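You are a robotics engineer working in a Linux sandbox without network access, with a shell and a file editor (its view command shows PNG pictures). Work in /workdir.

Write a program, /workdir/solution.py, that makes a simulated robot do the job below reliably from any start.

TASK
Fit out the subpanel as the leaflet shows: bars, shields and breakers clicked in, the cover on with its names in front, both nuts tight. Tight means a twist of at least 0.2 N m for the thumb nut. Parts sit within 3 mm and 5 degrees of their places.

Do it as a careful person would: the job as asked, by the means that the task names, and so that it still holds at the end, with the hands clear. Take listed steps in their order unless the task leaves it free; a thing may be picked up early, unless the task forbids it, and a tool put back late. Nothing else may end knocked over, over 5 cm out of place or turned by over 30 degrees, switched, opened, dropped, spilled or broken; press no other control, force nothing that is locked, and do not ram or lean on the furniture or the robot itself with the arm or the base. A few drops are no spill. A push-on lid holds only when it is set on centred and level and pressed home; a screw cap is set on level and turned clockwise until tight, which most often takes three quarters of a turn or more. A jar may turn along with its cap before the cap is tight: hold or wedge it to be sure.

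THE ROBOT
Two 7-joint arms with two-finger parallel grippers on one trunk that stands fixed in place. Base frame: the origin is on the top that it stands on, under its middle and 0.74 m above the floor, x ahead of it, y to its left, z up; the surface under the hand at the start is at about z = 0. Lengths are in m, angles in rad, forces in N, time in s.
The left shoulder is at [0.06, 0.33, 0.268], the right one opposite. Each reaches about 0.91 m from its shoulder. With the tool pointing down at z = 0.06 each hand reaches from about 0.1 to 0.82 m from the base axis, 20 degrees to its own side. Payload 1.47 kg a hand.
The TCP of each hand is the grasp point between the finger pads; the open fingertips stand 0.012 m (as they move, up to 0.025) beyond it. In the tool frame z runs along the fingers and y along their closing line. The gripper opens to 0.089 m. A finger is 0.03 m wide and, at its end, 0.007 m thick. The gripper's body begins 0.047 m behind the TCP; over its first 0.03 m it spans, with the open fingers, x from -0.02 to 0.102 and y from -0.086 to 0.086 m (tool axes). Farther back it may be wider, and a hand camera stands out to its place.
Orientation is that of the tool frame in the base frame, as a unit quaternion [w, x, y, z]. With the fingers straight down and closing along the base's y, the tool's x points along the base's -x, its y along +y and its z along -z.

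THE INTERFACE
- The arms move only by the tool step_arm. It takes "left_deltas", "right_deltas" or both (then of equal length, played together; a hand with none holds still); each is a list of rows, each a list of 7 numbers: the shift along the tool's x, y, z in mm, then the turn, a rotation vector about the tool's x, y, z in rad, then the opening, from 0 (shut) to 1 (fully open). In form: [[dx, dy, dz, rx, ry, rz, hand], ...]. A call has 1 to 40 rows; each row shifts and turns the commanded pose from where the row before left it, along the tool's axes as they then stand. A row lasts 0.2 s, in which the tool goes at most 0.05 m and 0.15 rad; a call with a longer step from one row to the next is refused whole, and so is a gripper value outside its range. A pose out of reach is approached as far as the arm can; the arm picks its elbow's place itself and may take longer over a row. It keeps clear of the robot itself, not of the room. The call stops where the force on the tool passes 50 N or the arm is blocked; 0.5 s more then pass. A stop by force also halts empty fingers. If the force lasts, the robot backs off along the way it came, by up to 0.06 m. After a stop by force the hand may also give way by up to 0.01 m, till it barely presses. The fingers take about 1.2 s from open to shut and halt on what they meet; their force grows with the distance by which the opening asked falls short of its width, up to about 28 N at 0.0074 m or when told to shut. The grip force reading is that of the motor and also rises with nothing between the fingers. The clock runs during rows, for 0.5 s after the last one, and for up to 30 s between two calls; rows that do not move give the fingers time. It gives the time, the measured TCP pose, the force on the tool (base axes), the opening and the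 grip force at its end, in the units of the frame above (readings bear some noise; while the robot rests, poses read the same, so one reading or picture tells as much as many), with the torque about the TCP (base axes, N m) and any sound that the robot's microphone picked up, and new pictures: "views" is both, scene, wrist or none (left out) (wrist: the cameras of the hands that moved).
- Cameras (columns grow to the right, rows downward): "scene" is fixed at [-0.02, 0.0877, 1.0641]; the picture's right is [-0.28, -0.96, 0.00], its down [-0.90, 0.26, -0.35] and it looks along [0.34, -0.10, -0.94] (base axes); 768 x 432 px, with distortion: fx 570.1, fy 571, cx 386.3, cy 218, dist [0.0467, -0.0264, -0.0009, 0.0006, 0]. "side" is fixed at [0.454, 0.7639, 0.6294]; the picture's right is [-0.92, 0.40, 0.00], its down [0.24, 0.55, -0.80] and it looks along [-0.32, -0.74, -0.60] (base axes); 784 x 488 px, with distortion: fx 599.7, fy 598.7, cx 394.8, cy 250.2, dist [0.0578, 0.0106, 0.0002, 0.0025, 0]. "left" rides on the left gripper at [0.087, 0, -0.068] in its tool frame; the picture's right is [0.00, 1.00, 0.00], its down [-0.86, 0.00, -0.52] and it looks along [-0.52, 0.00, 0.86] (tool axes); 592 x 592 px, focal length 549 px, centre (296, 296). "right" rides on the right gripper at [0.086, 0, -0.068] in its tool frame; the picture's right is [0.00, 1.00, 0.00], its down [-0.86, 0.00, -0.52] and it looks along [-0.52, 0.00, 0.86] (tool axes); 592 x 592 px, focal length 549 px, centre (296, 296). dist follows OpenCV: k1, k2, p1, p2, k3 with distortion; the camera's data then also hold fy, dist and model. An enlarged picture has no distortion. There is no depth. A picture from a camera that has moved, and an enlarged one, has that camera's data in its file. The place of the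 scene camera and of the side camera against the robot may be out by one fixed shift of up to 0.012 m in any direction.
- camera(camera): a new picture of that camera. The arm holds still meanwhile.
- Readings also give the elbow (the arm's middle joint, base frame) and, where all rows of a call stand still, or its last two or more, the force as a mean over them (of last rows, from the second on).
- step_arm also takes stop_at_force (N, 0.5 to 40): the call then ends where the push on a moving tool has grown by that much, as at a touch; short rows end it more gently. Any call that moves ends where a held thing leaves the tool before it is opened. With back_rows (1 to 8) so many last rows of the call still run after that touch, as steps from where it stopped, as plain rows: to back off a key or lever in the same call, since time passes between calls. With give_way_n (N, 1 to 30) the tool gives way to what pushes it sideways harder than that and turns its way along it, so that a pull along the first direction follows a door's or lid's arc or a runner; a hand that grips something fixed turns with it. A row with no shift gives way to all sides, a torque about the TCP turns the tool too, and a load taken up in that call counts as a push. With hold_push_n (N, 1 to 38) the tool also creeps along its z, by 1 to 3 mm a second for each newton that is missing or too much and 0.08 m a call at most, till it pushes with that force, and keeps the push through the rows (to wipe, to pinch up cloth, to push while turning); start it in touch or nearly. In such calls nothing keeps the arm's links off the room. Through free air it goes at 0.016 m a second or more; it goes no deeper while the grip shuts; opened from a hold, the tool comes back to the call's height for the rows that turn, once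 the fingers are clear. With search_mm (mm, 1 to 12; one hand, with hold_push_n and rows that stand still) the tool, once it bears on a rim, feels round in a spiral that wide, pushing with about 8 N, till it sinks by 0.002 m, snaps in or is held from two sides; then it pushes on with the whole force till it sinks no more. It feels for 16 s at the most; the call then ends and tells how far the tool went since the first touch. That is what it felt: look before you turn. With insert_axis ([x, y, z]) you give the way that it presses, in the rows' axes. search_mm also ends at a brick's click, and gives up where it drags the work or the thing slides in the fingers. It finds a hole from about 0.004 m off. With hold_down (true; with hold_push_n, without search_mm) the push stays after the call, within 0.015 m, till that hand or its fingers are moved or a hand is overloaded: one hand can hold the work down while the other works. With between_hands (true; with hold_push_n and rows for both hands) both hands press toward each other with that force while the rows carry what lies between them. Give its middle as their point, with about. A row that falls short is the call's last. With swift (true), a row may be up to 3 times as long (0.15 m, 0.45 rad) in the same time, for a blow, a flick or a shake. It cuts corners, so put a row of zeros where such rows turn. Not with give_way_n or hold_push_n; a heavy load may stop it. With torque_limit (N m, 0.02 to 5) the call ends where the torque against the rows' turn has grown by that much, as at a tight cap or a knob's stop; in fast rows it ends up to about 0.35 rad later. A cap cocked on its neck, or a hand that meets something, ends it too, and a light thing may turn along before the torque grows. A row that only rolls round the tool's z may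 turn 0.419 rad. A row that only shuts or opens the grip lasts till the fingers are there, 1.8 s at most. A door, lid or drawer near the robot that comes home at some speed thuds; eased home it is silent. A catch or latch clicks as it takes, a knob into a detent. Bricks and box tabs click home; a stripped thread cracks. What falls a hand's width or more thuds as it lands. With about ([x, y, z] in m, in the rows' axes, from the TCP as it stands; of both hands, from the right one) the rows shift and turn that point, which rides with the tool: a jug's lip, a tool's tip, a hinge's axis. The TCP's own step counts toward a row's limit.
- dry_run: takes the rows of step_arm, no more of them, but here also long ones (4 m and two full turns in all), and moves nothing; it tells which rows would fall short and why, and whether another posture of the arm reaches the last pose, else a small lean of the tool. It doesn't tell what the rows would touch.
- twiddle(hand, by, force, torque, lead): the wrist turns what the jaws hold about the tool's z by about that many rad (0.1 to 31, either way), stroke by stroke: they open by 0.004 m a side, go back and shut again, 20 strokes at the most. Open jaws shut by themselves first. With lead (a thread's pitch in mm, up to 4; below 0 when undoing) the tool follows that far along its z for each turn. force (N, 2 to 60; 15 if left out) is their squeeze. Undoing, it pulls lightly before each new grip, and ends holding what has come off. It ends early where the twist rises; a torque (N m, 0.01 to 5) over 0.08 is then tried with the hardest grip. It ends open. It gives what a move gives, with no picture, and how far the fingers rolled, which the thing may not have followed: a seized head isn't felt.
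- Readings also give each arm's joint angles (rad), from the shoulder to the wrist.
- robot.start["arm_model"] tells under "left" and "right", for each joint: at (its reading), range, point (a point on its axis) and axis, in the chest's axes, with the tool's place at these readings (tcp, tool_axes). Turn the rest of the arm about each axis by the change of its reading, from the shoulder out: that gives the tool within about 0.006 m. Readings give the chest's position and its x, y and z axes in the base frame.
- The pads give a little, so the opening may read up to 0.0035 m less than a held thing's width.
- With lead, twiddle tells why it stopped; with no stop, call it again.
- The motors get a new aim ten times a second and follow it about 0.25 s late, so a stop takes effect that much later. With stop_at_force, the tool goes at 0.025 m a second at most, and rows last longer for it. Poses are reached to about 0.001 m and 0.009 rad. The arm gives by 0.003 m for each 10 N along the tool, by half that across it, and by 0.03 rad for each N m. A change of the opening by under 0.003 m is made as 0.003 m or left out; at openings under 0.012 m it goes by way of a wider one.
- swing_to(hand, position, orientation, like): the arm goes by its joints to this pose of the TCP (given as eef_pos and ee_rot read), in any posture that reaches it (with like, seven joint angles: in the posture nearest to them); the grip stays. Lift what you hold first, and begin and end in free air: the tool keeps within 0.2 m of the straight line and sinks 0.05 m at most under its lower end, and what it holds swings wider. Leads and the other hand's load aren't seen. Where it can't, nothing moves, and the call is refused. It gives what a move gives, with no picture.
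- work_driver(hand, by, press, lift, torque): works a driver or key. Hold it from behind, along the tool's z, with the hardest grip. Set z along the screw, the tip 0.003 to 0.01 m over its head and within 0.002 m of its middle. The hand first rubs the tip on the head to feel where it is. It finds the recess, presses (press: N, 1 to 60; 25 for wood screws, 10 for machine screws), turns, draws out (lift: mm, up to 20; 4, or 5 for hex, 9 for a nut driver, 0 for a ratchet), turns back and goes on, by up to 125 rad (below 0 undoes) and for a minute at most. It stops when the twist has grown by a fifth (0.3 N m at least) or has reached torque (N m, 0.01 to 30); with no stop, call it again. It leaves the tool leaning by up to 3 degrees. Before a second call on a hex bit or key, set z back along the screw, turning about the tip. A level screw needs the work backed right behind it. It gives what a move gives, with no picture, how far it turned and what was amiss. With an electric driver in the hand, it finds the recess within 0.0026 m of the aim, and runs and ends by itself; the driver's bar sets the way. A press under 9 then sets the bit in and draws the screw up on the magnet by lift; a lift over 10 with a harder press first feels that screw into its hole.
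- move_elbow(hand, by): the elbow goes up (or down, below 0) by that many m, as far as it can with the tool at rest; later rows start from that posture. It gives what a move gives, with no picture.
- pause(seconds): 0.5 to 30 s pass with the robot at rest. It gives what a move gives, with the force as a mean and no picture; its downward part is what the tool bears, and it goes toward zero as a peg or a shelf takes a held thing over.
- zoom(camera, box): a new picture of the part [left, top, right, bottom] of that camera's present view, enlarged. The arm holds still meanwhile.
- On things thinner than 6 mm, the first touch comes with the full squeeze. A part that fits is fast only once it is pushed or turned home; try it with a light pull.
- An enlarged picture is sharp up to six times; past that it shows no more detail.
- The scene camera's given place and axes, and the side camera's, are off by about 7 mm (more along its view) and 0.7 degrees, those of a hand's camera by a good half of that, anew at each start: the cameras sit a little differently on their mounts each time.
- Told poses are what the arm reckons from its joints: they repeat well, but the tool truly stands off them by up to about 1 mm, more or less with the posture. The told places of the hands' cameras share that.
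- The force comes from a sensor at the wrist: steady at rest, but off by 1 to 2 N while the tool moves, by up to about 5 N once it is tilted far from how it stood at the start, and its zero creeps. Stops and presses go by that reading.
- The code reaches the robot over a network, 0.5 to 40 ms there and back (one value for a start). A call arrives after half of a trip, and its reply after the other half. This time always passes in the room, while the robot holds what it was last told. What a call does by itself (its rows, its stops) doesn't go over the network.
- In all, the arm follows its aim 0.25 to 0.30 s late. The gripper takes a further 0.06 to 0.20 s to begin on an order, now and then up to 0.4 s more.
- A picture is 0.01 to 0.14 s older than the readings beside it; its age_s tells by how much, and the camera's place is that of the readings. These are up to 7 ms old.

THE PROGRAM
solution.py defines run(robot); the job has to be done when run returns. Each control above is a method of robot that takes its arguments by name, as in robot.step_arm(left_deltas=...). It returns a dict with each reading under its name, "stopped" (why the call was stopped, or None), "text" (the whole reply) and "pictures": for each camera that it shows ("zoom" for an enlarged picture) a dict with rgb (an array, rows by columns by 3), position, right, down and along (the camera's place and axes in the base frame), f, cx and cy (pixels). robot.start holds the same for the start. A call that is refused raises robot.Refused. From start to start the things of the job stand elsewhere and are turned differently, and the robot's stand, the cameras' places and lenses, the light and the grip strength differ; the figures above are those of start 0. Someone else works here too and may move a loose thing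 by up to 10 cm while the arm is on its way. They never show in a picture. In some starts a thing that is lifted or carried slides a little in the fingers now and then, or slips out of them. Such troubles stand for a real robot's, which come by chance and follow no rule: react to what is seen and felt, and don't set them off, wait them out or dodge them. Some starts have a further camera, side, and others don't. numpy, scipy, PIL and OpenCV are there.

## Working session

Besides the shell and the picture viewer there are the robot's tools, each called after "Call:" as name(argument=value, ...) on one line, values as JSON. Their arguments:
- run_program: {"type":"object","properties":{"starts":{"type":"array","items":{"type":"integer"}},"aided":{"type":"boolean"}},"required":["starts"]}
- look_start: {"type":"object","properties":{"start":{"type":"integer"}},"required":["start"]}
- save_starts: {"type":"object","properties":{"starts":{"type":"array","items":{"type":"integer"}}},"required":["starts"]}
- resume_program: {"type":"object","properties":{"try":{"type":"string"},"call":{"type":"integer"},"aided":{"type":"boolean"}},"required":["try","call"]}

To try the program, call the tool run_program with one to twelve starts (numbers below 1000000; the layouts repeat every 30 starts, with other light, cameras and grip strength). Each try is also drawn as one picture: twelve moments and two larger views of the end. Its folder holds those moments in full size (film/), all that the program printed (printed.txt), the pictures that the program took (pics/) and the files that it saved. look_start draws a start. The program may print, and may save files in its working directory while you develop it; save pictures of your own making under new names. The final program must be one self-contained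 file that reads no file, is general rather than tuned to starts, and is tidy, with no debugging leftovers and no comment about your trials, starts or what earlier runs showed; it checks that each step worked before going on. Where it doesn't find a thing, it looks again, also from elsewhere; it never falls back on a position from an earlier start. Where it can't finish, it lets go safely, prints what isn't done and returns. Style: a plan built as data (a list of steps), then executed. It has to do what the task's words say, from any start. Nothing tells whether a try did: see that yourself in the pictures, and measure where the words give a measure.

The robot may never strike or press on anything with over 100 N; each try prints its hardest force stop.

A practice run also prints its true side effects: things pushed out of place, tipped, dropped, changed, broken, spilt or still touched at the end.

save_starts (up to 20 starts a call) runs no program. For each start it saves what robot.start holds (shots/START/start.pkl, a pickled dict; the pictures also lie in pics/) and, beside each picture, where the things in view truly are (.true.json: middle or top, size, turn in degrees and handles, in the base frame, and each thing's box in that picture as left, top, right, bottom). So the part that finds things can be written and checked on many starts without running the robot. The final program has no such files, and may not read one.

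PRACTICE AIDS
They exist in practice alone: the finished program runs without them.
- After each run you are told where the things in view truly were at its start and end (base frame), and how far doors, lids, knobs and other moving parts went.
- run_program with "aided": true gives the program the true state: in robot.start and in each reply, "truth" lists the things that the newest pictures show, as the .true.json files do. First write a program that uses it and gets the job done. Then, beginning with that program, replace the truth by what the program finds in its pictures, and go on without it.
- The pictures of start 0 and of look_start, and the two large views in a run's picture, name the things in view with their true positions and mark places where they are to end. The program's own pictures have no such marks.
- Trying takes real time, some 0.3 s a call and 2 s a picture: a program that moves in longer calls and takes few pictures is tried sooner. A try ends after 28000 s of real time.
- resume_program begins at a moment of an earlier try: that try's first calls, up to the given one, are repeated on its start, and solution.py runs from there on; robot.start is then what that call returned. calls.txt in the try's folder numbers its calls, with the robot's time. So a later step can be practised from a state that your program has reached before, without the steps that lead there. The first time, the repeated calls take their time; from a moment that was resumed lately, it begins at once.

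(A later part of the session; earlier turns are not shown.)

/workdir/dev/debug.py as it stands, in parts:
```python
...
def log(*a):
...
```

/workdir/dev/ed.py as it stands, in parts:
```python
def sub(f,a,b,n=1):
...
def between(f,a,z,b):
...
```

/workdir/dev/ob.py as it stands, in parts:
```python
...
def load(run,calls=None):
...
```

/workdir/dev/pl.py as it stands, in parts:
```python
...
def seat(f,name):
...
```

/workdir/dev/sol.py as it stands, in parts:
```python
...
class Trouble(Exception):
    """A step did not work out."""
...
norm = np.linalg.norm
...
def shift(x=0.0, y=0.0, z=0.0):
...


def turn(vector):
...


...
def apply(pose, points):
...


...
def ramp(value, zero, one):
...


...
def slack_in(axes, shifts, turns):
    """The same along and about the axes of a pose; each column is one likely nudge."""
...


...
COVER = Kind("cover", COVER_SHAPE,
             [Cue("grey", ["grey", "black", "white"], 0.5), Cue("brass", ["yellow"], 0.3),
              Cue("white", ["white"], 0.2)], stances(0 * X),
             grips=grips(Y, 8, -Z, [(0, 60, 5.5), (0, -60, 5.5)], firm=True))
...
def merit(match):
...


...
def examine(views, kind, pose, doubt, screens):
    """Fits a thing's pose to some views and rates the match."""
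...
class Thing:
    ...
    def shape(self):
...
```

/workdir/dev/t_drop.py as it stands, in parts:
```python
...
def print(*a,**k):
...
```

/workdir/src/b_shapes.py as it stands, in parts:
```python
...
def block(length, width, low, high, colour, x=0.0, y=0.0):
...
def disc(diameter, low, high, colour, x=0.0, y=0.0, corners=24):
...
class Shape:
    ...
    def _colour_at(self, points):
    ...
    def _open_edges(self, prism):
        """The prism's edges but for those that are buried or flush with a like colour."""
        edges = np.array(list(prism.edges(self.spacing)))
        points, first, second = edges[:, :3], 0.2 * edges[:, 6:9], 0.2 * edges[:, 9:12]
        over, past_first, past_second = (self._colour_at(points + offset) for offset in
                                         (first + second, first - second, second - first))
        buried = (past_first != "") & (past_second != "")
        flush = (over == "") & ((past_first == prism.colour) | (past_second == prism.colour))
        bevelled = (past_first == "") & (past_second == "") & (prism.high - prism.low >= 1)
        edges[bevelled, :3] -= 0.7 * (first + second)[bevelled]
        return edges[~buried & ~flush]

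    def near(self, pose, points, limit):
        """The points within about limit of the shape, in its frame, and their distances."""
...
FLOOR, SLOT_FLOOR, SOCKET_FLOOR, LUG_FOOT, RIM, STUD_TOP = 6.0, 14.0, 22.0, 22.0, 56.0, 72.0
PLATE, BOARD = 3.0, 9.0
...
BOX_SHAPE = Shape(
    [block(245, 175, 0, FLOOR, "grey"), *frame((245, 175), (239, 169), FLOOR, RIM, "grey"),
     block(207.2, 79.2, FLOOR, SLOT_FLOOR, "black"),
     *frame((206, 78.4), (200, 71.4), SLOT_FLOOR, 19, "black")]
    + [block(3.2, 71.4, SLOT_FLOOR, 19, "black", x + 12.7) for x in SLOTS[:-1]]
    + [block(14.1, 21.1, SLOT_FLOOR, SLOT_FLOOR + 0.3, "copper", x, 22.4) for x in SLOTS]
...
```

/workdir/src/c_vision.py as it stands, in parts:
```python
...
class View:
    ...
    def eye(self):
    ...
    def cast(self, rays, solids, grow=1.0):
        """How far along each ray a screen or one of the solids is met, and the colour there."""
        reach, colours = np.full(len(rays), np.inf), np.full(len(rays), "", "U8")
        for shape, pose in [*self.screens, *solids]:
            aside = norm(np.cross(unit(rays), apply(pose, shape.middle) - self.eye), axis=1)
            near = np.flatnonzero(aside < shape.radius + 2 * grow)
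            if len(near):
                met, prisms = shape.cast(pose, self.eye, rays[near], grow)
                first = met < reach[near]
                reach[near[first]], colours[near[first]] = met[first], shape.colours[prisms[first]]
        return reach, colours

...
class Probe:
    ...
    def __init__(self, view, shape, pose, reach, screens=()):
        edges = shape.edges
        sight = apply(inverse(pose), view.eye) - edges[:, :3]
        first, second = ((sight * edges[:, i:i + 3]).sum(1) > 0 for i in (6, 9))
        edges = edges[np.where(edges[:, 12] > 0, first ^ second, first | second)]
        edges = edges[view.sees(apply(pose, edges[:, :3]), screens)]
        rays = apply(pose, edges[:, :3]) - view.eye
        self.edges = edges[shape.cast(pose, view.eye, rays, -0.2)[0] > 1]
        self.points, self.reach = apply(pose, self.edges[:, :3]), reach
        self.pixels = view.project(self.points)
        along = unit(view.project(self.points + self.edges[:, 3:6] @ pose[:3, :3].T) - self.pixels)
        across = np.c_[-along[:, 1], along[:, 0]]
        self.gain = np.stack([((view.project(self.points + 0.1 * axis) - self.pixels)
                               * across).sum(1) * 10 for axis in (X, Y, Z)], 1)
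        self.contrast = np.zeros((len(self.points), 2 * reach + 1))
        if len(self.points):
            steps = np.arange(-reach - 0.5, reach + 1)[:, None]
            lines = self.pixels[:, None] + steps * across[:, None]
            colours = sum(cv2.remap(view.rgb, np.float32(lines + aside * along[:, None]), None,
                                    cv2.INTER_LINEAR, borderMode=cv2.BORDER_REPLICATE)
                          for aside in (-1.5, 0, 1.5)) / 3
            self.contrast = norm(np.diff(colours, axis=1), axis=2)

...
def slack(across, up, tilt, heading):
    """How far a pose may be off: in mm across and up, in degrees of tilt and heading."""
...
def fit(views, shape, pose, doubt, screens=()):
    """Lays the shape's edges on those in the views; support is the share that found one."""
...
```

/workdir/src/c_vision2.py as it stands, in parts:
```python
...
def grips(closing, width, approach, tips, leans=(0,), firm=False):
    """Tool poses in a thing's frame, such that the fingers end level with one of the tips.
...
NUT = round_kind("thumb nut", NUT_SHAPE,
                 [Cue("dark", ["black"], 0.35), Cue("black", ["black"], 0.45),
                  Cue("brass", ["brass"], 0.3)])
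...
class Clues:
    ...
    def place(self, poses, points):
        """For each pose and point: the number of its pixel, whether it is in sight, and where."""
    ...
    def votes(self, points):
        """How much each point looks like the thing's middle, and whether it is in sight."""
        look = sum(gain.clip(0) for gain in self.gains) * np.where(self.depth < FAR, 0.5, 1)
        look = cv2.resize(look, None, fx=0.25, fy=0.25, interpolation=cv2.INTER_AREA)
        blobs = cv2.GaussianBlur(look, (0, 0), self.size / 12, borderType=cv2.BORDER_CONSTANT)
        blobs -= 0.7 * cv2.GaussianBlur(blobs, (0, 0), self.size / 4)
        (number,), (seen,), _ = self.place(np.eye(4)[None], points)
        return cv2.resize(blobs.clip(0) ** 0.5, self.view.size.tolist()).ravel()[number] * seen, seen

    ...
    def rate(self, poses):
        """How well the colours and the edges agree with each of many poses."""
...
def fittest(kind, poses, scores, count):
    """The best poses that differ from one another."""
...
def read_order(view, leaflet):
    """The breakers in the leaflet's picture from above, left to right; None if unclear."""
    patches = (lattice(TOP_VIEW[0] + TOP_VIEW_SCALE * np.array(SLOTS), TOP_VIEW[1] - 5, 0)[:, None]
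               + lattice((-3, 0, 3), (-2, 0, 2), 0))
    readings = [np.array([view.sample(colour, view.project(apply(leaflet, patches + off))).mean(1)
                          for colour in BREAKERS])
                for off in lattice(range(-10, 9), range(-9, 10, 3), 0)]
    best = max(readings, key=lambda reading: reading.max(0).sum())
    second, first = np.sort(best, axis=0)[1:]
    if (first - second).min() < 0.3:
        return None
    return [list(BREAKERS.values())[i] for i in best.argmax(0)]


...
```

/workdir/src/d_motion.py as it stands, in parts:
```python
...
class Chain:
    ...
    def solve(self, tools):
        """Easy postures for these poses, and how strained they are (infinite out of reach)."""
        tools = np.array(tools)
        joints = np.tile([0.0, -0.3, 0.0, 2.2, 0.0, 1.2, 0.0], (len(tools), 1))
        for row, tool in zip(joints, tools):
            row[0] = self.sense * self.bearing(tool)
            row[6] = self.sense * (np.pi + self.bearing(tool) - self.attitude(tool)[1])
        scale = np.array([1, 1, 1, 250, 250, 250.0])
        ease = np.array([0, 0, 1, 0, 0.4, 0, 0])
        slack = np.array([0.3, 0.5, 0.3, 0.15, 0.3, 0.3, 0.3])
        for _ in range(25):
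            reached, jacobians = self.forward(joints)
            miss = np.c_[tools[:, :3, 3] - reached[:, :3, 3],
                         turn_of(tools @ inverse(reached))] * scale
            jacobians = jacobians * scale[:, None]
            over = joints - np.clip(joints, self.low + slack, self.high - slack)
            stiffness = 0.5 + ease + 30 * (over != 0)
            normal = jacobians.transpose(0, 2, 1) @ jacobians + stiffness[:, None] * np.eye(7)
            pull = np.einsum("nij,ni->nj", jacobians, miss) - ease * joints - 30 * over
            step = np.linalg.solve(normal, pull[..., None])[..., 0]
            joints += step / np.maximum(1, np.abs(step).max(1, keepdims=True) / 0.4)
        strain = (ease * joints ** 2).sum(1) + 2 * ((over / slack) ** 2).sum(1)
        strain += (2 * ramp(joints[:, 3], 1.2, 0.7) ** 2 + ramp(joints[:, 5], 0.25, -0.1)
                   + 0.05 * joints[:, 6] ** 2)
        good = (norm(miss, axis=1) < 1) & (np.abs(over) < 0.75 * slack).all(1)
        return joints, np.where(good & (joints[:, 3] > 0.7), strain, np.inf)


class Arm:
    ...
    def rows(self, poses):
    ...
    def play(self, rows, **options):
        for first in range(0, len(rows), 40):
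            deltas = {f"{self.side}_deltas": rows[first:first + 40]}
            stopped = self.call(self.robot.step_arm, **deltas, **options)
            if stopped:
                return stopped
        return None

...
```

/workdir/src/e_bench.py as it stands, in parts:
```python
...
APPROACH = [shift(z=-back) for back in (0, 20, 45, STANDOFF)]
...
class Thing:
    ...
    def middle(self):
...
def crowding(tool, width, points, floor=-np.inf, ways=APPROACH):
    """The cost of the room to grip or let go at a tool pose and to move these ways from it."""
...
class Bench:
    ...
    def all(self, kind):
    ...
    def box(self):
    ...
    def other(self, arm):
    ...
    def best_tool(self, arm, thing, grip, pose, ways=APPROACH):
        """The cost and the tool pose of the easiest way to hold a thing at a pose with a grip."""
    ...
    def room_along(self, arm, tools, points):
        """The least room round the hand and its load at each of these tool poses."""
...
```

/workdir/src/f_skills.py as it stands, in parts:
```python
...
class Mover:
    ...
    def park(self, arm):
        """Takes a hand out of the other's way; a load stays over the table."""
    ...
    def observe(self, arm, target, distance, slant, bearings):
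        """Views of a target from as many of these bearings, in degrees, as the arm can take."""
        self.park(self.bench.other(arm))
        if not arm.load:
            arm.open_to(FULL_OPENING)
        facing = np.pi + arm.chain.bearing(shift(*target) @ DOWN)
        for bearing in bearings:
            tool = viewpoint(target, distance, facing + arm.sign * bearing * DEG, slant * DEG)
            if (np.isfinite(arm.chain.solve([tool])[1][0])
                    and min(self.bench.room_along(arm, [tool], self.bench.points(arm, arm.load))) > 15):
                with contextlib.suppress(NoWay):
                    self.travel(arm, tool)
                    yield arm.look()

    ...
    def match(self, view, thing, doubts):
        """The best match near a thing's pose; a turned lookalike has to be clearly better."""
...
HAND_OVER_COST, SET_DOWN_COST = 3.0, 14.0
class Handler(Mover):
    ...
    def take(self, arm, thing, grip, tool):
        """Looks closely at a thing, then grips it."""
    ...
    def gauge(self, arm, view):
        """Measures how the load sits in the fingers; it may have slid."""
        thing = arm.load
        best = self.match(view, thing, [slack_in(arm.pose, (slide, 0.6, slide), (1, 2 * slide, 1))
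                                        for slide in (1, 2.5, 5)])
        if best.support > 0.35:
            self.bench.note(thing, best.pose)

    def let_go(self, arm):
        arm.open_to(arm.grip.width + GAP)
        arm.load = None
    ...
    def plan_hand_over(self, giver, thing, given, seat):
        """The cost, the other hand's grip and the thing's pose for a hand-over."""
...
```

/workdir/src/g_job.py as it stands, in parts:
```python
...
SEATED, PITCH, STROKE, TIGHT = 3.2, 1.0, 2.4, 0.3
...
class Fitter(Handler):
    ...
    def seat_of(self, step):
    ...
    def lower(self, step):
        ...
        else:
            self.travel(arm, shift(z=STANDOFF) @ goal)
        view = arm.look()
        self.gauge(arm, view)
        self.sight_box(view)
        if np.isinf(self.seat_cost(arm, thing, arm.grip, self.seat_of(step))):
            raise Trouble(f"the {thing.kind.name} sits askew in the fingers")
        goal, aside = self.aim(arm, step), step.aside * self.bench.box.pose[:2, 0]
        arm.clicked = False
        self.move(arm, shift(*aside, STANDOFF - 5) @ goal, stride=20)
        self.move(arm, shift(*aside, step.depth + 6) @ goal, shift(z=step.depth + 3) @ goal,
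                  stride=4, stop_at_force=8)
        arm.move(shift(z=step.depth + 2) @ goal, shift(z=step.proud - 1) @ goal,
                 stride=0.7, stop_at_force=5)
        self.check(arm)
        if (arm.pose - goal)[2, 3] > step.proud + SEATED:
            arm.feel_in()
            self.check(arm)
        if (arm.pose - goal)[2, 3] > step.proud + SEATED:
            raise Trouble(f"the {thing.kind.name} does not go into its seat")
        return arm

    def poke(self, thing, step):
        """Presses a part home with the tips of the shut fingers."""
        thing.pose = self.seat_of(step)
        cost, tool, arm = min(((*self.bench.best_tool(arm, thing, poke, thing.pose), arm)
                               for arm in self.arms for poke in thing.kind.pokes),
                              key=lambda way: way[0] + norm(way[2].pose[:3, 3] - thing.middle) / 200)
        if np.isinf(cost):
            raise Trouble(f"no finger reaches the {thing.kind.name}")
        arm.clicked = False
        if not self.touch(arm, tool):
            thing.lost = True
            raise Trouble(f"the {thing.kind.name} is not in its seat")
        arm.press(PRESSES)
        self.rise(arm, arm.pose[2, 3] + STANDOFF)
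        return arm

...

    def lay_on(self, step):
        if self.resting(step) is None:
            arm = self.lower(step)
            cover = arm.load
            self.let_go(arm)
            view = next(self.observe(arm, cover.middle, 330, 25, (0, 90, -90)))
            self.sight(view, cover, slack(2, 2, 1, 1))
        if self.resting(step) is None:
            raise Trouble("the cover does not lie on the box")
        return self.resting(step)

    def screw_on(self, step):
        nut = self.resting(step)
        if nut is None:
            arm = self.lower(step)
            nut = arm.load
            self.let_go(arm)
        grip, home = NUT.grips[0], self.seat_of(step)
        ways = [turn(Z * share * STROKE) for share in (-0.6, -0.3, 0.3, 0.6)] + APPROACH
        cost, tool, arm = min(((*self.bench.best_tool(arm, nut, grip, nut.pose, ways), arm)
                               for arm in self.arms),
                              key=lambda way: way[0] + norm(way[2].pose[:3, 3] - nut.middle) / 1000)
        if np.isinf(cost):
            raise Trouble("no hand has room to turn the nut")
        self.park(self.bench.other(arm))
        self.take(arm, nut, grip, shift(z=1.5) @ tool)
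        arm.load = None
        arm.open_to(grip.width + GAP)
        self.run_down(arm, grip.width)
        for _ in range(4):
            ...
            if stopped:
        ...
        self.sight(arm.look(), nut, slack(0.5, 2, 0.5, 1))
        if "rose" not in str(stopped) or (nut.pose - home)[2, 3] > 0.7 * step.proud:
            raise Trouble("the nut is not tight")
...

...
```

```bash
cd /workdir/dev && cat ed.py && python3 - <<'EOF'
from ed import *
sub('src/f_skills.py','''        """Measures how the load sits in the fingers; it may have slid."""
        thing = arm.load
        best = self.match(view, thing, [slack_in(arm.pose, (slide, 0.6, slide), (1, 2 * slide, 1))
                                        for slide in (1, 2.5, 5)])
''','''        """Measures how the load sits in the fingers; it may have slid.

        The cover only sinks; its ends are out of sight, so its place lengthwise is kept.
        """
        thing = arm.load
        doubts = [slack_in(arm.pose, (0.2 if thing.kind is COVER else slide, 0.6, slide),
                           (1, 2 * slide, 1)) for slide in (1, 2.5, 5)]
        best = self.match(view, thing, doubts)
''')
sub('src/g_job.py','''        if (arm.pose - goal)[2, 3] > step.proud + SEATED:
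            raise Trouble(f"the {thing.kind.name} does not go into its seat")
''','''        if (arm.pose - goal)[2, 3] > step.proud + SEATED and step.kind is not COVER:
            raise Trouble(f"the {thing.kind.name} does not go into its seat")
''')
sub('src/g_job.py','''    def lay_on(self, step):
''','''    def lay_on(self, step):
        """Lets the cover go where it comes to rest, then looks whether that is its seat."""
''')
EOF
./build.sh full; cat > q.py <<'EOF'
from ob import *
# in-hand cover: chosen fit with the old and the new doubts
for d in sorted(glob.glob('/workdir/runs/02[89]*')+glob.glob('/workdir/runs/03[12]*')):
    txt=open(d+'/log.txt').read()
    if '== cover on' not in txt: continue
    part=txt.split('== cover on')[1].split('== nut 1')[0]
    ms=re.findall(r'#(\d+) camera[^\n]*\n   fit cover ([^\n]*)\n[^\n]*\n[^\n]*\n   fit box',part)
    for c,line in ms:
        c=int(c); v=load(d.split('/')[-1],[c])[c]
        th=[t for t in v.things if t.kind.name=='cover'][0]
        nums=re.findall(r'\[([^\]]*)\]',line); st,err=[np.array(nums[i].split(),float) for i in (0,2)]
        scr=[(t.shape,t.pose) for t in v.things if t is not th and not t.lost]
        m0=examine([v],th.kind,th.pose,slack_in(v.tool,(1,.6,1),(1,2,1)),scr)
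        true=apply(m0.pose,th.shape.middle)-err
        out=[]
        for ax,rot in ((None,None),(0.2,None),(0.2,1)):
            M=[(examine([v],th.kind,th.pose,slack_in(v.tool,(ax or s,.6,s),(1,rot or 2*s,1)),scr),.02*j) for j,s in enumerate((1,2.5,5))]
            m=max(M,key=lambda e:merit(e[0])-e[1])[0]
            out.append(((apply(m.pose,th.shape.middle)-true)@v.tool[:3,:3]).round(1))
        print(d[-11:],c,((th.middle-true)@v.tool[:3,:3]).round(1),*out)
EOF
python3 q.py
```

```text
def sub(f,a,b,n=1):
    f='/workdir/'+f; s=open(f).read(); assert a in s,(f,a); assert n!=1 or s.count(a)==1,('many',f,a); open(f,'w').write(s.replace(a,b))
def between(f,a,z,b):
    f='/workdir/'+f; s=open(f).read(); i=s.index(a); j=s.index(z,i) if z else len(s); open(f,'w').write(s[:i]+b+s[j:])
028_start11 382 [-0.6 -0.2 -3.8] [-0.  -0.3 -0.1] [-0.5 -0.6 -0.5] [-0.4 -0.6 -0.5]
028_start14 480 [-0.7  0.2 -7.4] [-0.1  0.3 -0.4] [-0.6  0.1 -0.8] [-0.7  0.1 -0.8]
/028_start8 383 [ 0.5  1.4 -1. ] [-0.   0.4  0.3] [0.2 0.4 0.3] [0.2 0.4 0.3]
029_start13 394 [-0.9 -0.2  0.2] [-1.7 -0.3 -0.1] [-1.  -0.3 -0.1] [-1.  -0.3 -0.1]
029_start17 419 [ 0.1 -0.7 -0.1] [ 0.1 -0.6 -0.2] [ 0.1 -0.8 -0.6] [ 0.2 -0.6 -0.2]
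029_start18 353 [-0.3 -0.  -0.3] [-2.  -0.4 -0.2] [-0.4 -0.5 -0.5] [-0.4 -0.4 -0.3]
029_start19 370 [ 0.   0.4 -0.8] [-0.3 -0.3 -0.5] [-0.2 -0.3 -0.5] [-0.2 -0.3 -0.5]
029_start20 344 [-0.5 -0.3 -0.9] [-1.   0.1  0.1] [-0.6  0.1  0.1] [-0.6  0.1  0.1]
029_start21 380 [ 0.7  1.3 -0.5] [-0.7  0.9 -0.2] [ 0.6  0.9 -0.2] [ 0.6  0.9 -0.2]
031_start23 558 [ 0.1  0.2 -1.2] [0.1 0.7 0.2] [0.  0.7 0.2] [0.  0.7 0.2]
031_start24 689 [ 0.1  1.1 -0.8] [-1.9  1.  -0.4] [ 0.1  0.9 -0.6] [ 0.1  0.9 -0.6]
031_start25 496 [ 1.1 -0.3  0.1] [ 0.3 -0.4  0.1] [ 1.1 -0.4  0.1] [ 1.1 -0.4  0.1]
032_start23 362 [ 1.   0.2 -1.4] [ 0.6 -0.  -0.7] [ 0.8  0.  -0.7] [ 0.8  0.  -0.7]
032_start24 420 [ 0.5  0.2 -1.9] [-0.3  0.8 -1.1] [ 0.5  0.7 -1.2] [ 0.5  0.7 -1.2]
032_start27 413 [ 0.5  0.5 -4.5] [-0.3 -0.3 -0.4] [ 0.5 -0.2 -0.3] [ 0.5 -0.2 -0.3]
032_start27 433 [ 0.2  0.7 -5.1] [ 0.2  0.4 -0.2] [0.2 0.6 0.1] [ 0.1  0.4 -0.2]
032_start29 469 [-0.3 -0.   0. ] [-1.3 -0.3 -0.2] [-0.1 -0.3 -0.2] [-0.1 -0.3 -0.2]
032_start29 491 [ -1.2   0.1 -14.8] [ 3.2 -0.1 -9.8] [-1.4 -0.4  1.3] [-1.5 -0.3  1.5]
032_start29 553 [ 0.4 -1.6 -1.6] [ 0.2 -0.9 -1.4] [ 0.3 -0.9 -1.4] [ 0.3 -0.9 -1.4]
```

```bash
cd /workdir && awk 'length>100{print FILENAME":"FNR": "$0}' src/*.py; python3 -m pyflakes dev/sol.py 2>&1 | head; python3 - <<'EOF'
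import ast,re,collections
src=open('/workdir/dev/sol.py').read(); t=ast.parse(src)
words=collections.Counter(re.findall(r'[A-Za-z_]\w*',src))
names=set()
for n in ast.walk(t):
    if isinstance(n,(ast.FunctionDef,ast.ClassDef)): names.add(n.name)
    elif isinstance(n,ast.Name) and isinstance(n.ctx,ast.Store): names.add(n.id)
    elif isinstance(n,ast.Attribute) and isinstance(n.ctx,ast.Store): names.add(n.attr)
    elif isinstance(n,ast.alias): names.add(n.asname or n.name)
    elif isinstance(n,ast.arg): names.add(n.arg)
print([n for n in names if words[n]<2])
for f in ast.walk(t):
    if isinstance(f,ast.FunctionDef):
        st={n.id for n in ast.walk(f) if isinstance(n,ast.Name) and isinstance(n.ctx,ast.Store)}|{a.arg for a in f.args.args}
        ld={n.id for n in ast.walk(f) if isinstance(n,ast.Name) and isinstance(n.ctx,ast.Load)}
        u=st-ld-{'_','self'}
        top={n.name for n in t.body if isinstance(n,(ast.FunctionDef,ast.ClassDef))}|{'first','norm','inverse'}
        if u or st&top: print(f.name,'unused',u,'shadows',st&top)
EOF
```

```text
src/b_shapes.py:209:                     disc(80, -290, -150, "white", corners=12), block(26, 34, -120, -82, "black", -42),
src/c_vision2.py:177:         return cv2.resize(blobs.clip(0) ** 0.5, self.view.size.tolist()).ravel()[number] * seen, seen
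src/c_vision2.py:257:             scores = np.mean([sum(clue.rate(poses)) for clue in clues], axis=0) - ramp(lowest, -4, -40)
src/e_bench.py:72:             strains += 1.5 * (np.abs((tools[chosen] - setback) @ shift(100, 100, 100)[:, 3]).max(1) < 30)
src/f_skills.py:117:                     and min(self.bench.room_along(arm, [tool], self.bench.points(arm, arm.load))) > 15):
src/f_skills.py:203:         supports = [fit([view], BOX_SHAPE, pose, slack(0.5, 0.5, 0.1, 0.1)).support for view in views]
src/f_skills.py:227:         matches = [(examine([view], thing.kind, thing.pose @ flip, doubt, screens), 0.12 * i + 0.02 * j)
src/f_skills.py:330:             strains += ramp(norm((poses[:, :3, 3] - self.bench.box.middle)[:, :2], axis=1), 200, 120)
src/f_skills.py:334:                                  self.bench.points(arm, thing), BOARD) < 0.2 for arm, grip in hands):
src/f_skills.py:402:         points = points[(points[:, 2] > heights.min() + 2) & (norm(points - top[:3, 3], axis=1) < 250)]
src/f_skills.py:447:                 onward = min(onward, HAND_OVER_COST + self.plan_hand_over(arm, thing, grip, seat)[0])
src/g_job.py:64:                               key=lambda way: way[0] + norm(way[2].pose[:3, 3] - thing.middle) / 200)
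src/g_job.py:77:         cost, tool, arm, grip = min(((*self.bench.best_tool(arm, thing, grip, thing.pose), arm, grip)
src/g_job.py:225:     plan += [Step(f"nut {i} tight", Fitter.screw_on, NUT, shift(*at, RIM + PLATE), depth=13, proud=6)
python3.13: No module named pyflakes
['run']
read_order unused set() shadows {'first'}
_open_edges unused set() shadows {'first'}
cast unused set() shadows {'first'}
__init__ unused set() shadows {'first'}
solve unused set() shadows {'slack'}
play unused set() shadows {'first'}
```

```bash
cd /workdir/dev && python3 - <<'EOF'
from ed import *
sub('src/b_shapes.py','''                    disc(80, -290, -150, "white", corners=12), block(26, 34, -120, -82, "black", -42),
                    block(50, 12, -122, -86, "black", 55), block(36, 28, -97, -64, "black", 88)],
                 4.0)''','''                    disc(80, -290, -150, "white", corners=12),
                    block(26, 34, -120, -82, "black", -42), block(50, 12, -122, -86, "black", 55),
                    block(36, 28, -97, -64, "black", 88)], 4.0)''')
sub('src/b_shapes.py','''        points, first, second = edges[:, :3], 0.2 * edges[:, 6:9], 0.2 * edges[:, 9:12]
        over, past_first, past_second = (self._colour_at(points + offset) for offset in
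                                         (first + second, first - second, second - first))
        buried = (past_first != "") & (past_second != "")
        flush = (over == "") & ((past_first == prism.colour) | (past_second == prism.colour))
        bevelled = (past_first == "") & (past_second == "") & (prism.high - prism.low >= 1)
        edges[bevelled, :3] -= 0.7 * (first + second)[bevelled]''','''        points, one, other = edges[:, :3], 0.2 * edges[:, 6:9], 0.2 * edges[:, 9:12]
        over, past_one, past_other = (self._colour_at(points + offset)
                                      for offset in (one + other, one - other, other - one))
        buried = (past_one != "") & (past_other != "")
        flush = (over == "") & ((past_one == prism.colour) | (past_other == prism.colour))
        bevelled = (past_one == "") & (past_other == "") & (prism.high - prism.low >= 1)
        edges[bevelled, :3] -= 0.7 * (one + other)[bevelled]''')
sub('src/c_vision.py','''                first = met < reach[near]
                reach[near[first]], colours[near[first]] = met[first], shape.colours[prisms[first]]''','''                ahead = met < reach[near]
                reach[near[ahead]], colours[near[ahead]] = met[ahead], shape.colours[prisms[ahead]]''')
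sub('src/c_vision.py','''        first, second = ((sight * edges[:, i:i + 3]).sum(1) > 0 for i in (6, 9))
        edges = edges[np.where(edges[:, 12] > 0, first ^ second, first | second)]''','''        one, other = ((sight * edges[:, i:i + 3]).sum(1) > 0 for i in (6, 9))
        edges = edges[np.where(edges[:, 12] > 0, one ^ other, one | other)]''')
sub('src/c_vision2.py','''    second, first = np.sort(best, axis=0)[1:]
    if (first - second).min() < 0.3:''','''    runner_up, winner = np.sort(best, axis=0)[1:]
    if (winner - runner_up).min() < 0.3:''')
sub('src/c_vision2.py','''        (number,), (seen,), _ = self.place(np.eye(4)[None], points)
        return cv2.resize(blobs.clip(0) ** 0.5, self.view.size.tolist()).ravel()[number] * seen, seen''','''        blobs = cv2.resize(blobs.clip(0) ** 0.5, self.view.size.tolist())
        (number,), (seen,), _ = self.place(np.eye(4)[None], points)
        return blobs.ravel()[number] * seen, seen''')
sub('src/c_vision2.py','''            scores = np.mean([sum(clue.rate(poses)) for clue in clues], axis=0) - ramp(lowest, -4, -40)
            parents = fittest(kind, poses, scores, keep)''','''            scores = np.mean([sum(clue.rate(poses)) for clue in clues], axis=0)
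            parents = fittest(kind, poses, scores - ramp(lowest, -4, -40), keep)''')
sub('src/d_motion.py','''        slack = np.array([0.3, 0.5''','''        margin = np.array([0.3, 0.5''')
sub('src/d_motion.py','self.low + slack, self.high - slack','self.low + margin, self.high - margin')
sub('src/d_motion.py','(over / slack)','(over / margin)')
sub('src/d_motion.py','0.75 * slack','0.75 * margin')
sub('src/d_motion.py','''        for first in range(0, len(rows), 40):
            deltas = {f"{self.side}_deltas": rows[first:first + 40]}''','''        for start in range(0, len(rows), 40):
            deltas = {f"{self.side}_deltas": rows[start:start + 40]}''')
sub('src/e_bench.py','''            strains += 1.5 * (np.abs((tools[chosen] - setback) @ shift(100, 100, 100)[:, 3]).max(1) < 30)''','''            strains += 1.5 * (np.abs((tools[chosen] - setback) @ (100, 100, 100, 1)).max(1) < 30)''')
sub('src/f_skills.py','''            if (np.isfinite(arm.chain.solve([tool])[1][0])
                    and min(self.bench.room_along(arm, [tool], self.bench.points(arm, arm.load))) > 15):''','''            room = min(self.bench.room_along(arm, [tool], self.bench.points(arm, arm.load)))
            if room > 15 and np.isfinite(arm.chain.solve([tool])[1][0]):''')
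sub('src/f_skills.py','''        supports = [fit([view], BOX_SHAPE, pose, slack(0.5, 0.5, 0.1, 0.1)).support for view in views]
        if np.mean(supports) < 0.55:''','''        fits = [fit([view], BOX_SHAPE, pose, slack(0.5, 0.5, 0.1, 0.1)) for view in views]
        if np.mean([found.support for found in fits]) < 0.55:''')
sub('src/f_skills.py','''        matches = [(examine([view], thing.kind, thing.pose @ flip, doubt, screens), 0.12 * i + 0.02 * j)
                   for i, flip in enumerate([np.eye(4), *thing.kind.lookalikes])
                   for j, doubt in enumerate(doubts)]''','''        poses = [thing.pose @ flip for flip in (np.eye(4), *thing.kind.lookalikes)]
        matches = [(examine([view], thing.kind, pose, doubt, screens), 0.12 * i + 0.02 * j)
                   for i, pose in enumerate(poses) for j, doubt in enumerate(doubts)]''')
sub('src/f_skills.py','''            strains += ramp(norm((poses[:, :3, 3] - self.bench.box.middle)[:, :2], axis=1), 200, 120)
            for i in np.argsort(strains):
                if cost + strains[i] < best[0] and all(
                        crowding(poses[i] @ grip.tool, grip.width,
                                 self.bench.points(arm, thing), BOARD) < 0.2 for arm, grip in hands):
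''','''            strains += ramp(norm(poses[:, :2, 3] - self.bench.box.middle[:2], axis=1), 200, 120)
            for i in np.argsort(strains):
                crowded = (crowding(poses[i] @ grip.tool, grip.width, self.bench.points(arm, thing),
                                    BOARD) >= 0.2 for arm, grip in hands)
                if cost + strains[i] < best[0] and not any(crowded):
''')
sub('src/f_skills.py','''        points = points[(points[:, 2] > heights.min() + 2) & (norm(points - top[:3, 3], axis=1) < 250)]
''','''        points = points[norm(points - top[:3, 3], axis=1) < 250]
        points = points[points[:, 2] > heights.min() + 2]
''')
sub('src/f_skills.py','''                onward = min(onward, HAND_OVER_COST + self.plan_hand_over(arm, thing, grip, seat)[0])
''','''                handed = HAND_OVER_COST + self.plan_hand_over(arm, thing, grip, seat)[0]
                onward = min(onward, handed)
''')
# one helper for the three choices of hand
sub('src/g_job.py','''    def poke(self, thing, step):
''','''    def handiest(self, thing, holds, ways=APPROACH, per_mm=0.001):
        """The arm, the grip and the tool pose that get at a thing in its seat most easily."""
        options = []
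        for arm, grip in itertools.product(self.arms, holds):
            cost, tool = self.bench.best_tool(arm, thing, grip, thing.pose, ways)
            cost += grip.penalty + per_mm * norm(arm.pose[:3, 3] - thing.middle)
            options.append((cost, arm, grip, tool))
        cost, arm, grip, tool = min(options, key=first)
        if np.isinf(cost):
            raise Trouble(f"no hand has room at the {thing.kind.name}")
        return arm, grip, tool

    def poke(self, thing, step):
''')
between('src/g_job.py','''        cost, tool, arm = min(((*self.bench.best_tool(arm, thing, poke''','''        arm.clicked = False
        if not self.touch''','''        arm, _, tool = self.handiest(thing, thing.kind.pokes, per_mm=0.005)
''')
between('src/g_job.py','''        cost, tool, arm, grip = min(((''','''        self.park(self.bench.other(arm))
        self.take(arm, thing, grip, tool)''','''        arm, grip, tool = self.handiest(thing, thing.kind.grips)
''')
between('src/g_job.py','''        grip, home = NUT.grips[0]''','''        self.park(self.bench.other(arm))
        self.take(arm, nut''','''        ways = [turn(Z * share * STROKE) for share in (-0.6, -0.3, 0.3, 0.6)] + APPROACH
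        arm, grip, tool = self.handiest(nut, NUT.grips[:1], ways)
''')
sub('src/g_job.py','(nut.pose - home)[2, 3]','(nut.pose - self.seat_of(step))[2, 3]')
sub('src/g_job.py','''shift(*at, RIM + PLATE), depth=13, proud=6)''','''shift(*at, RIM + PLATE),
                  depth=13, proud=6)''')
EOF
cd /workdir; for f in src/*.py; do python3 - "$f" <<'EOF'
import sys
f=sys.argv[1]; s=open(f).read().rstrip('\n')
open(f,'w').write(s+('\n' if 'g_job' in f else '\n\n\n'))
EOF
done; awk 'length>100{print FILENAME":"FNR": "$0}' src/*.py; dev/build.sh full; cd dev; python3 -c "import sol"
```

```text
(no output)
```

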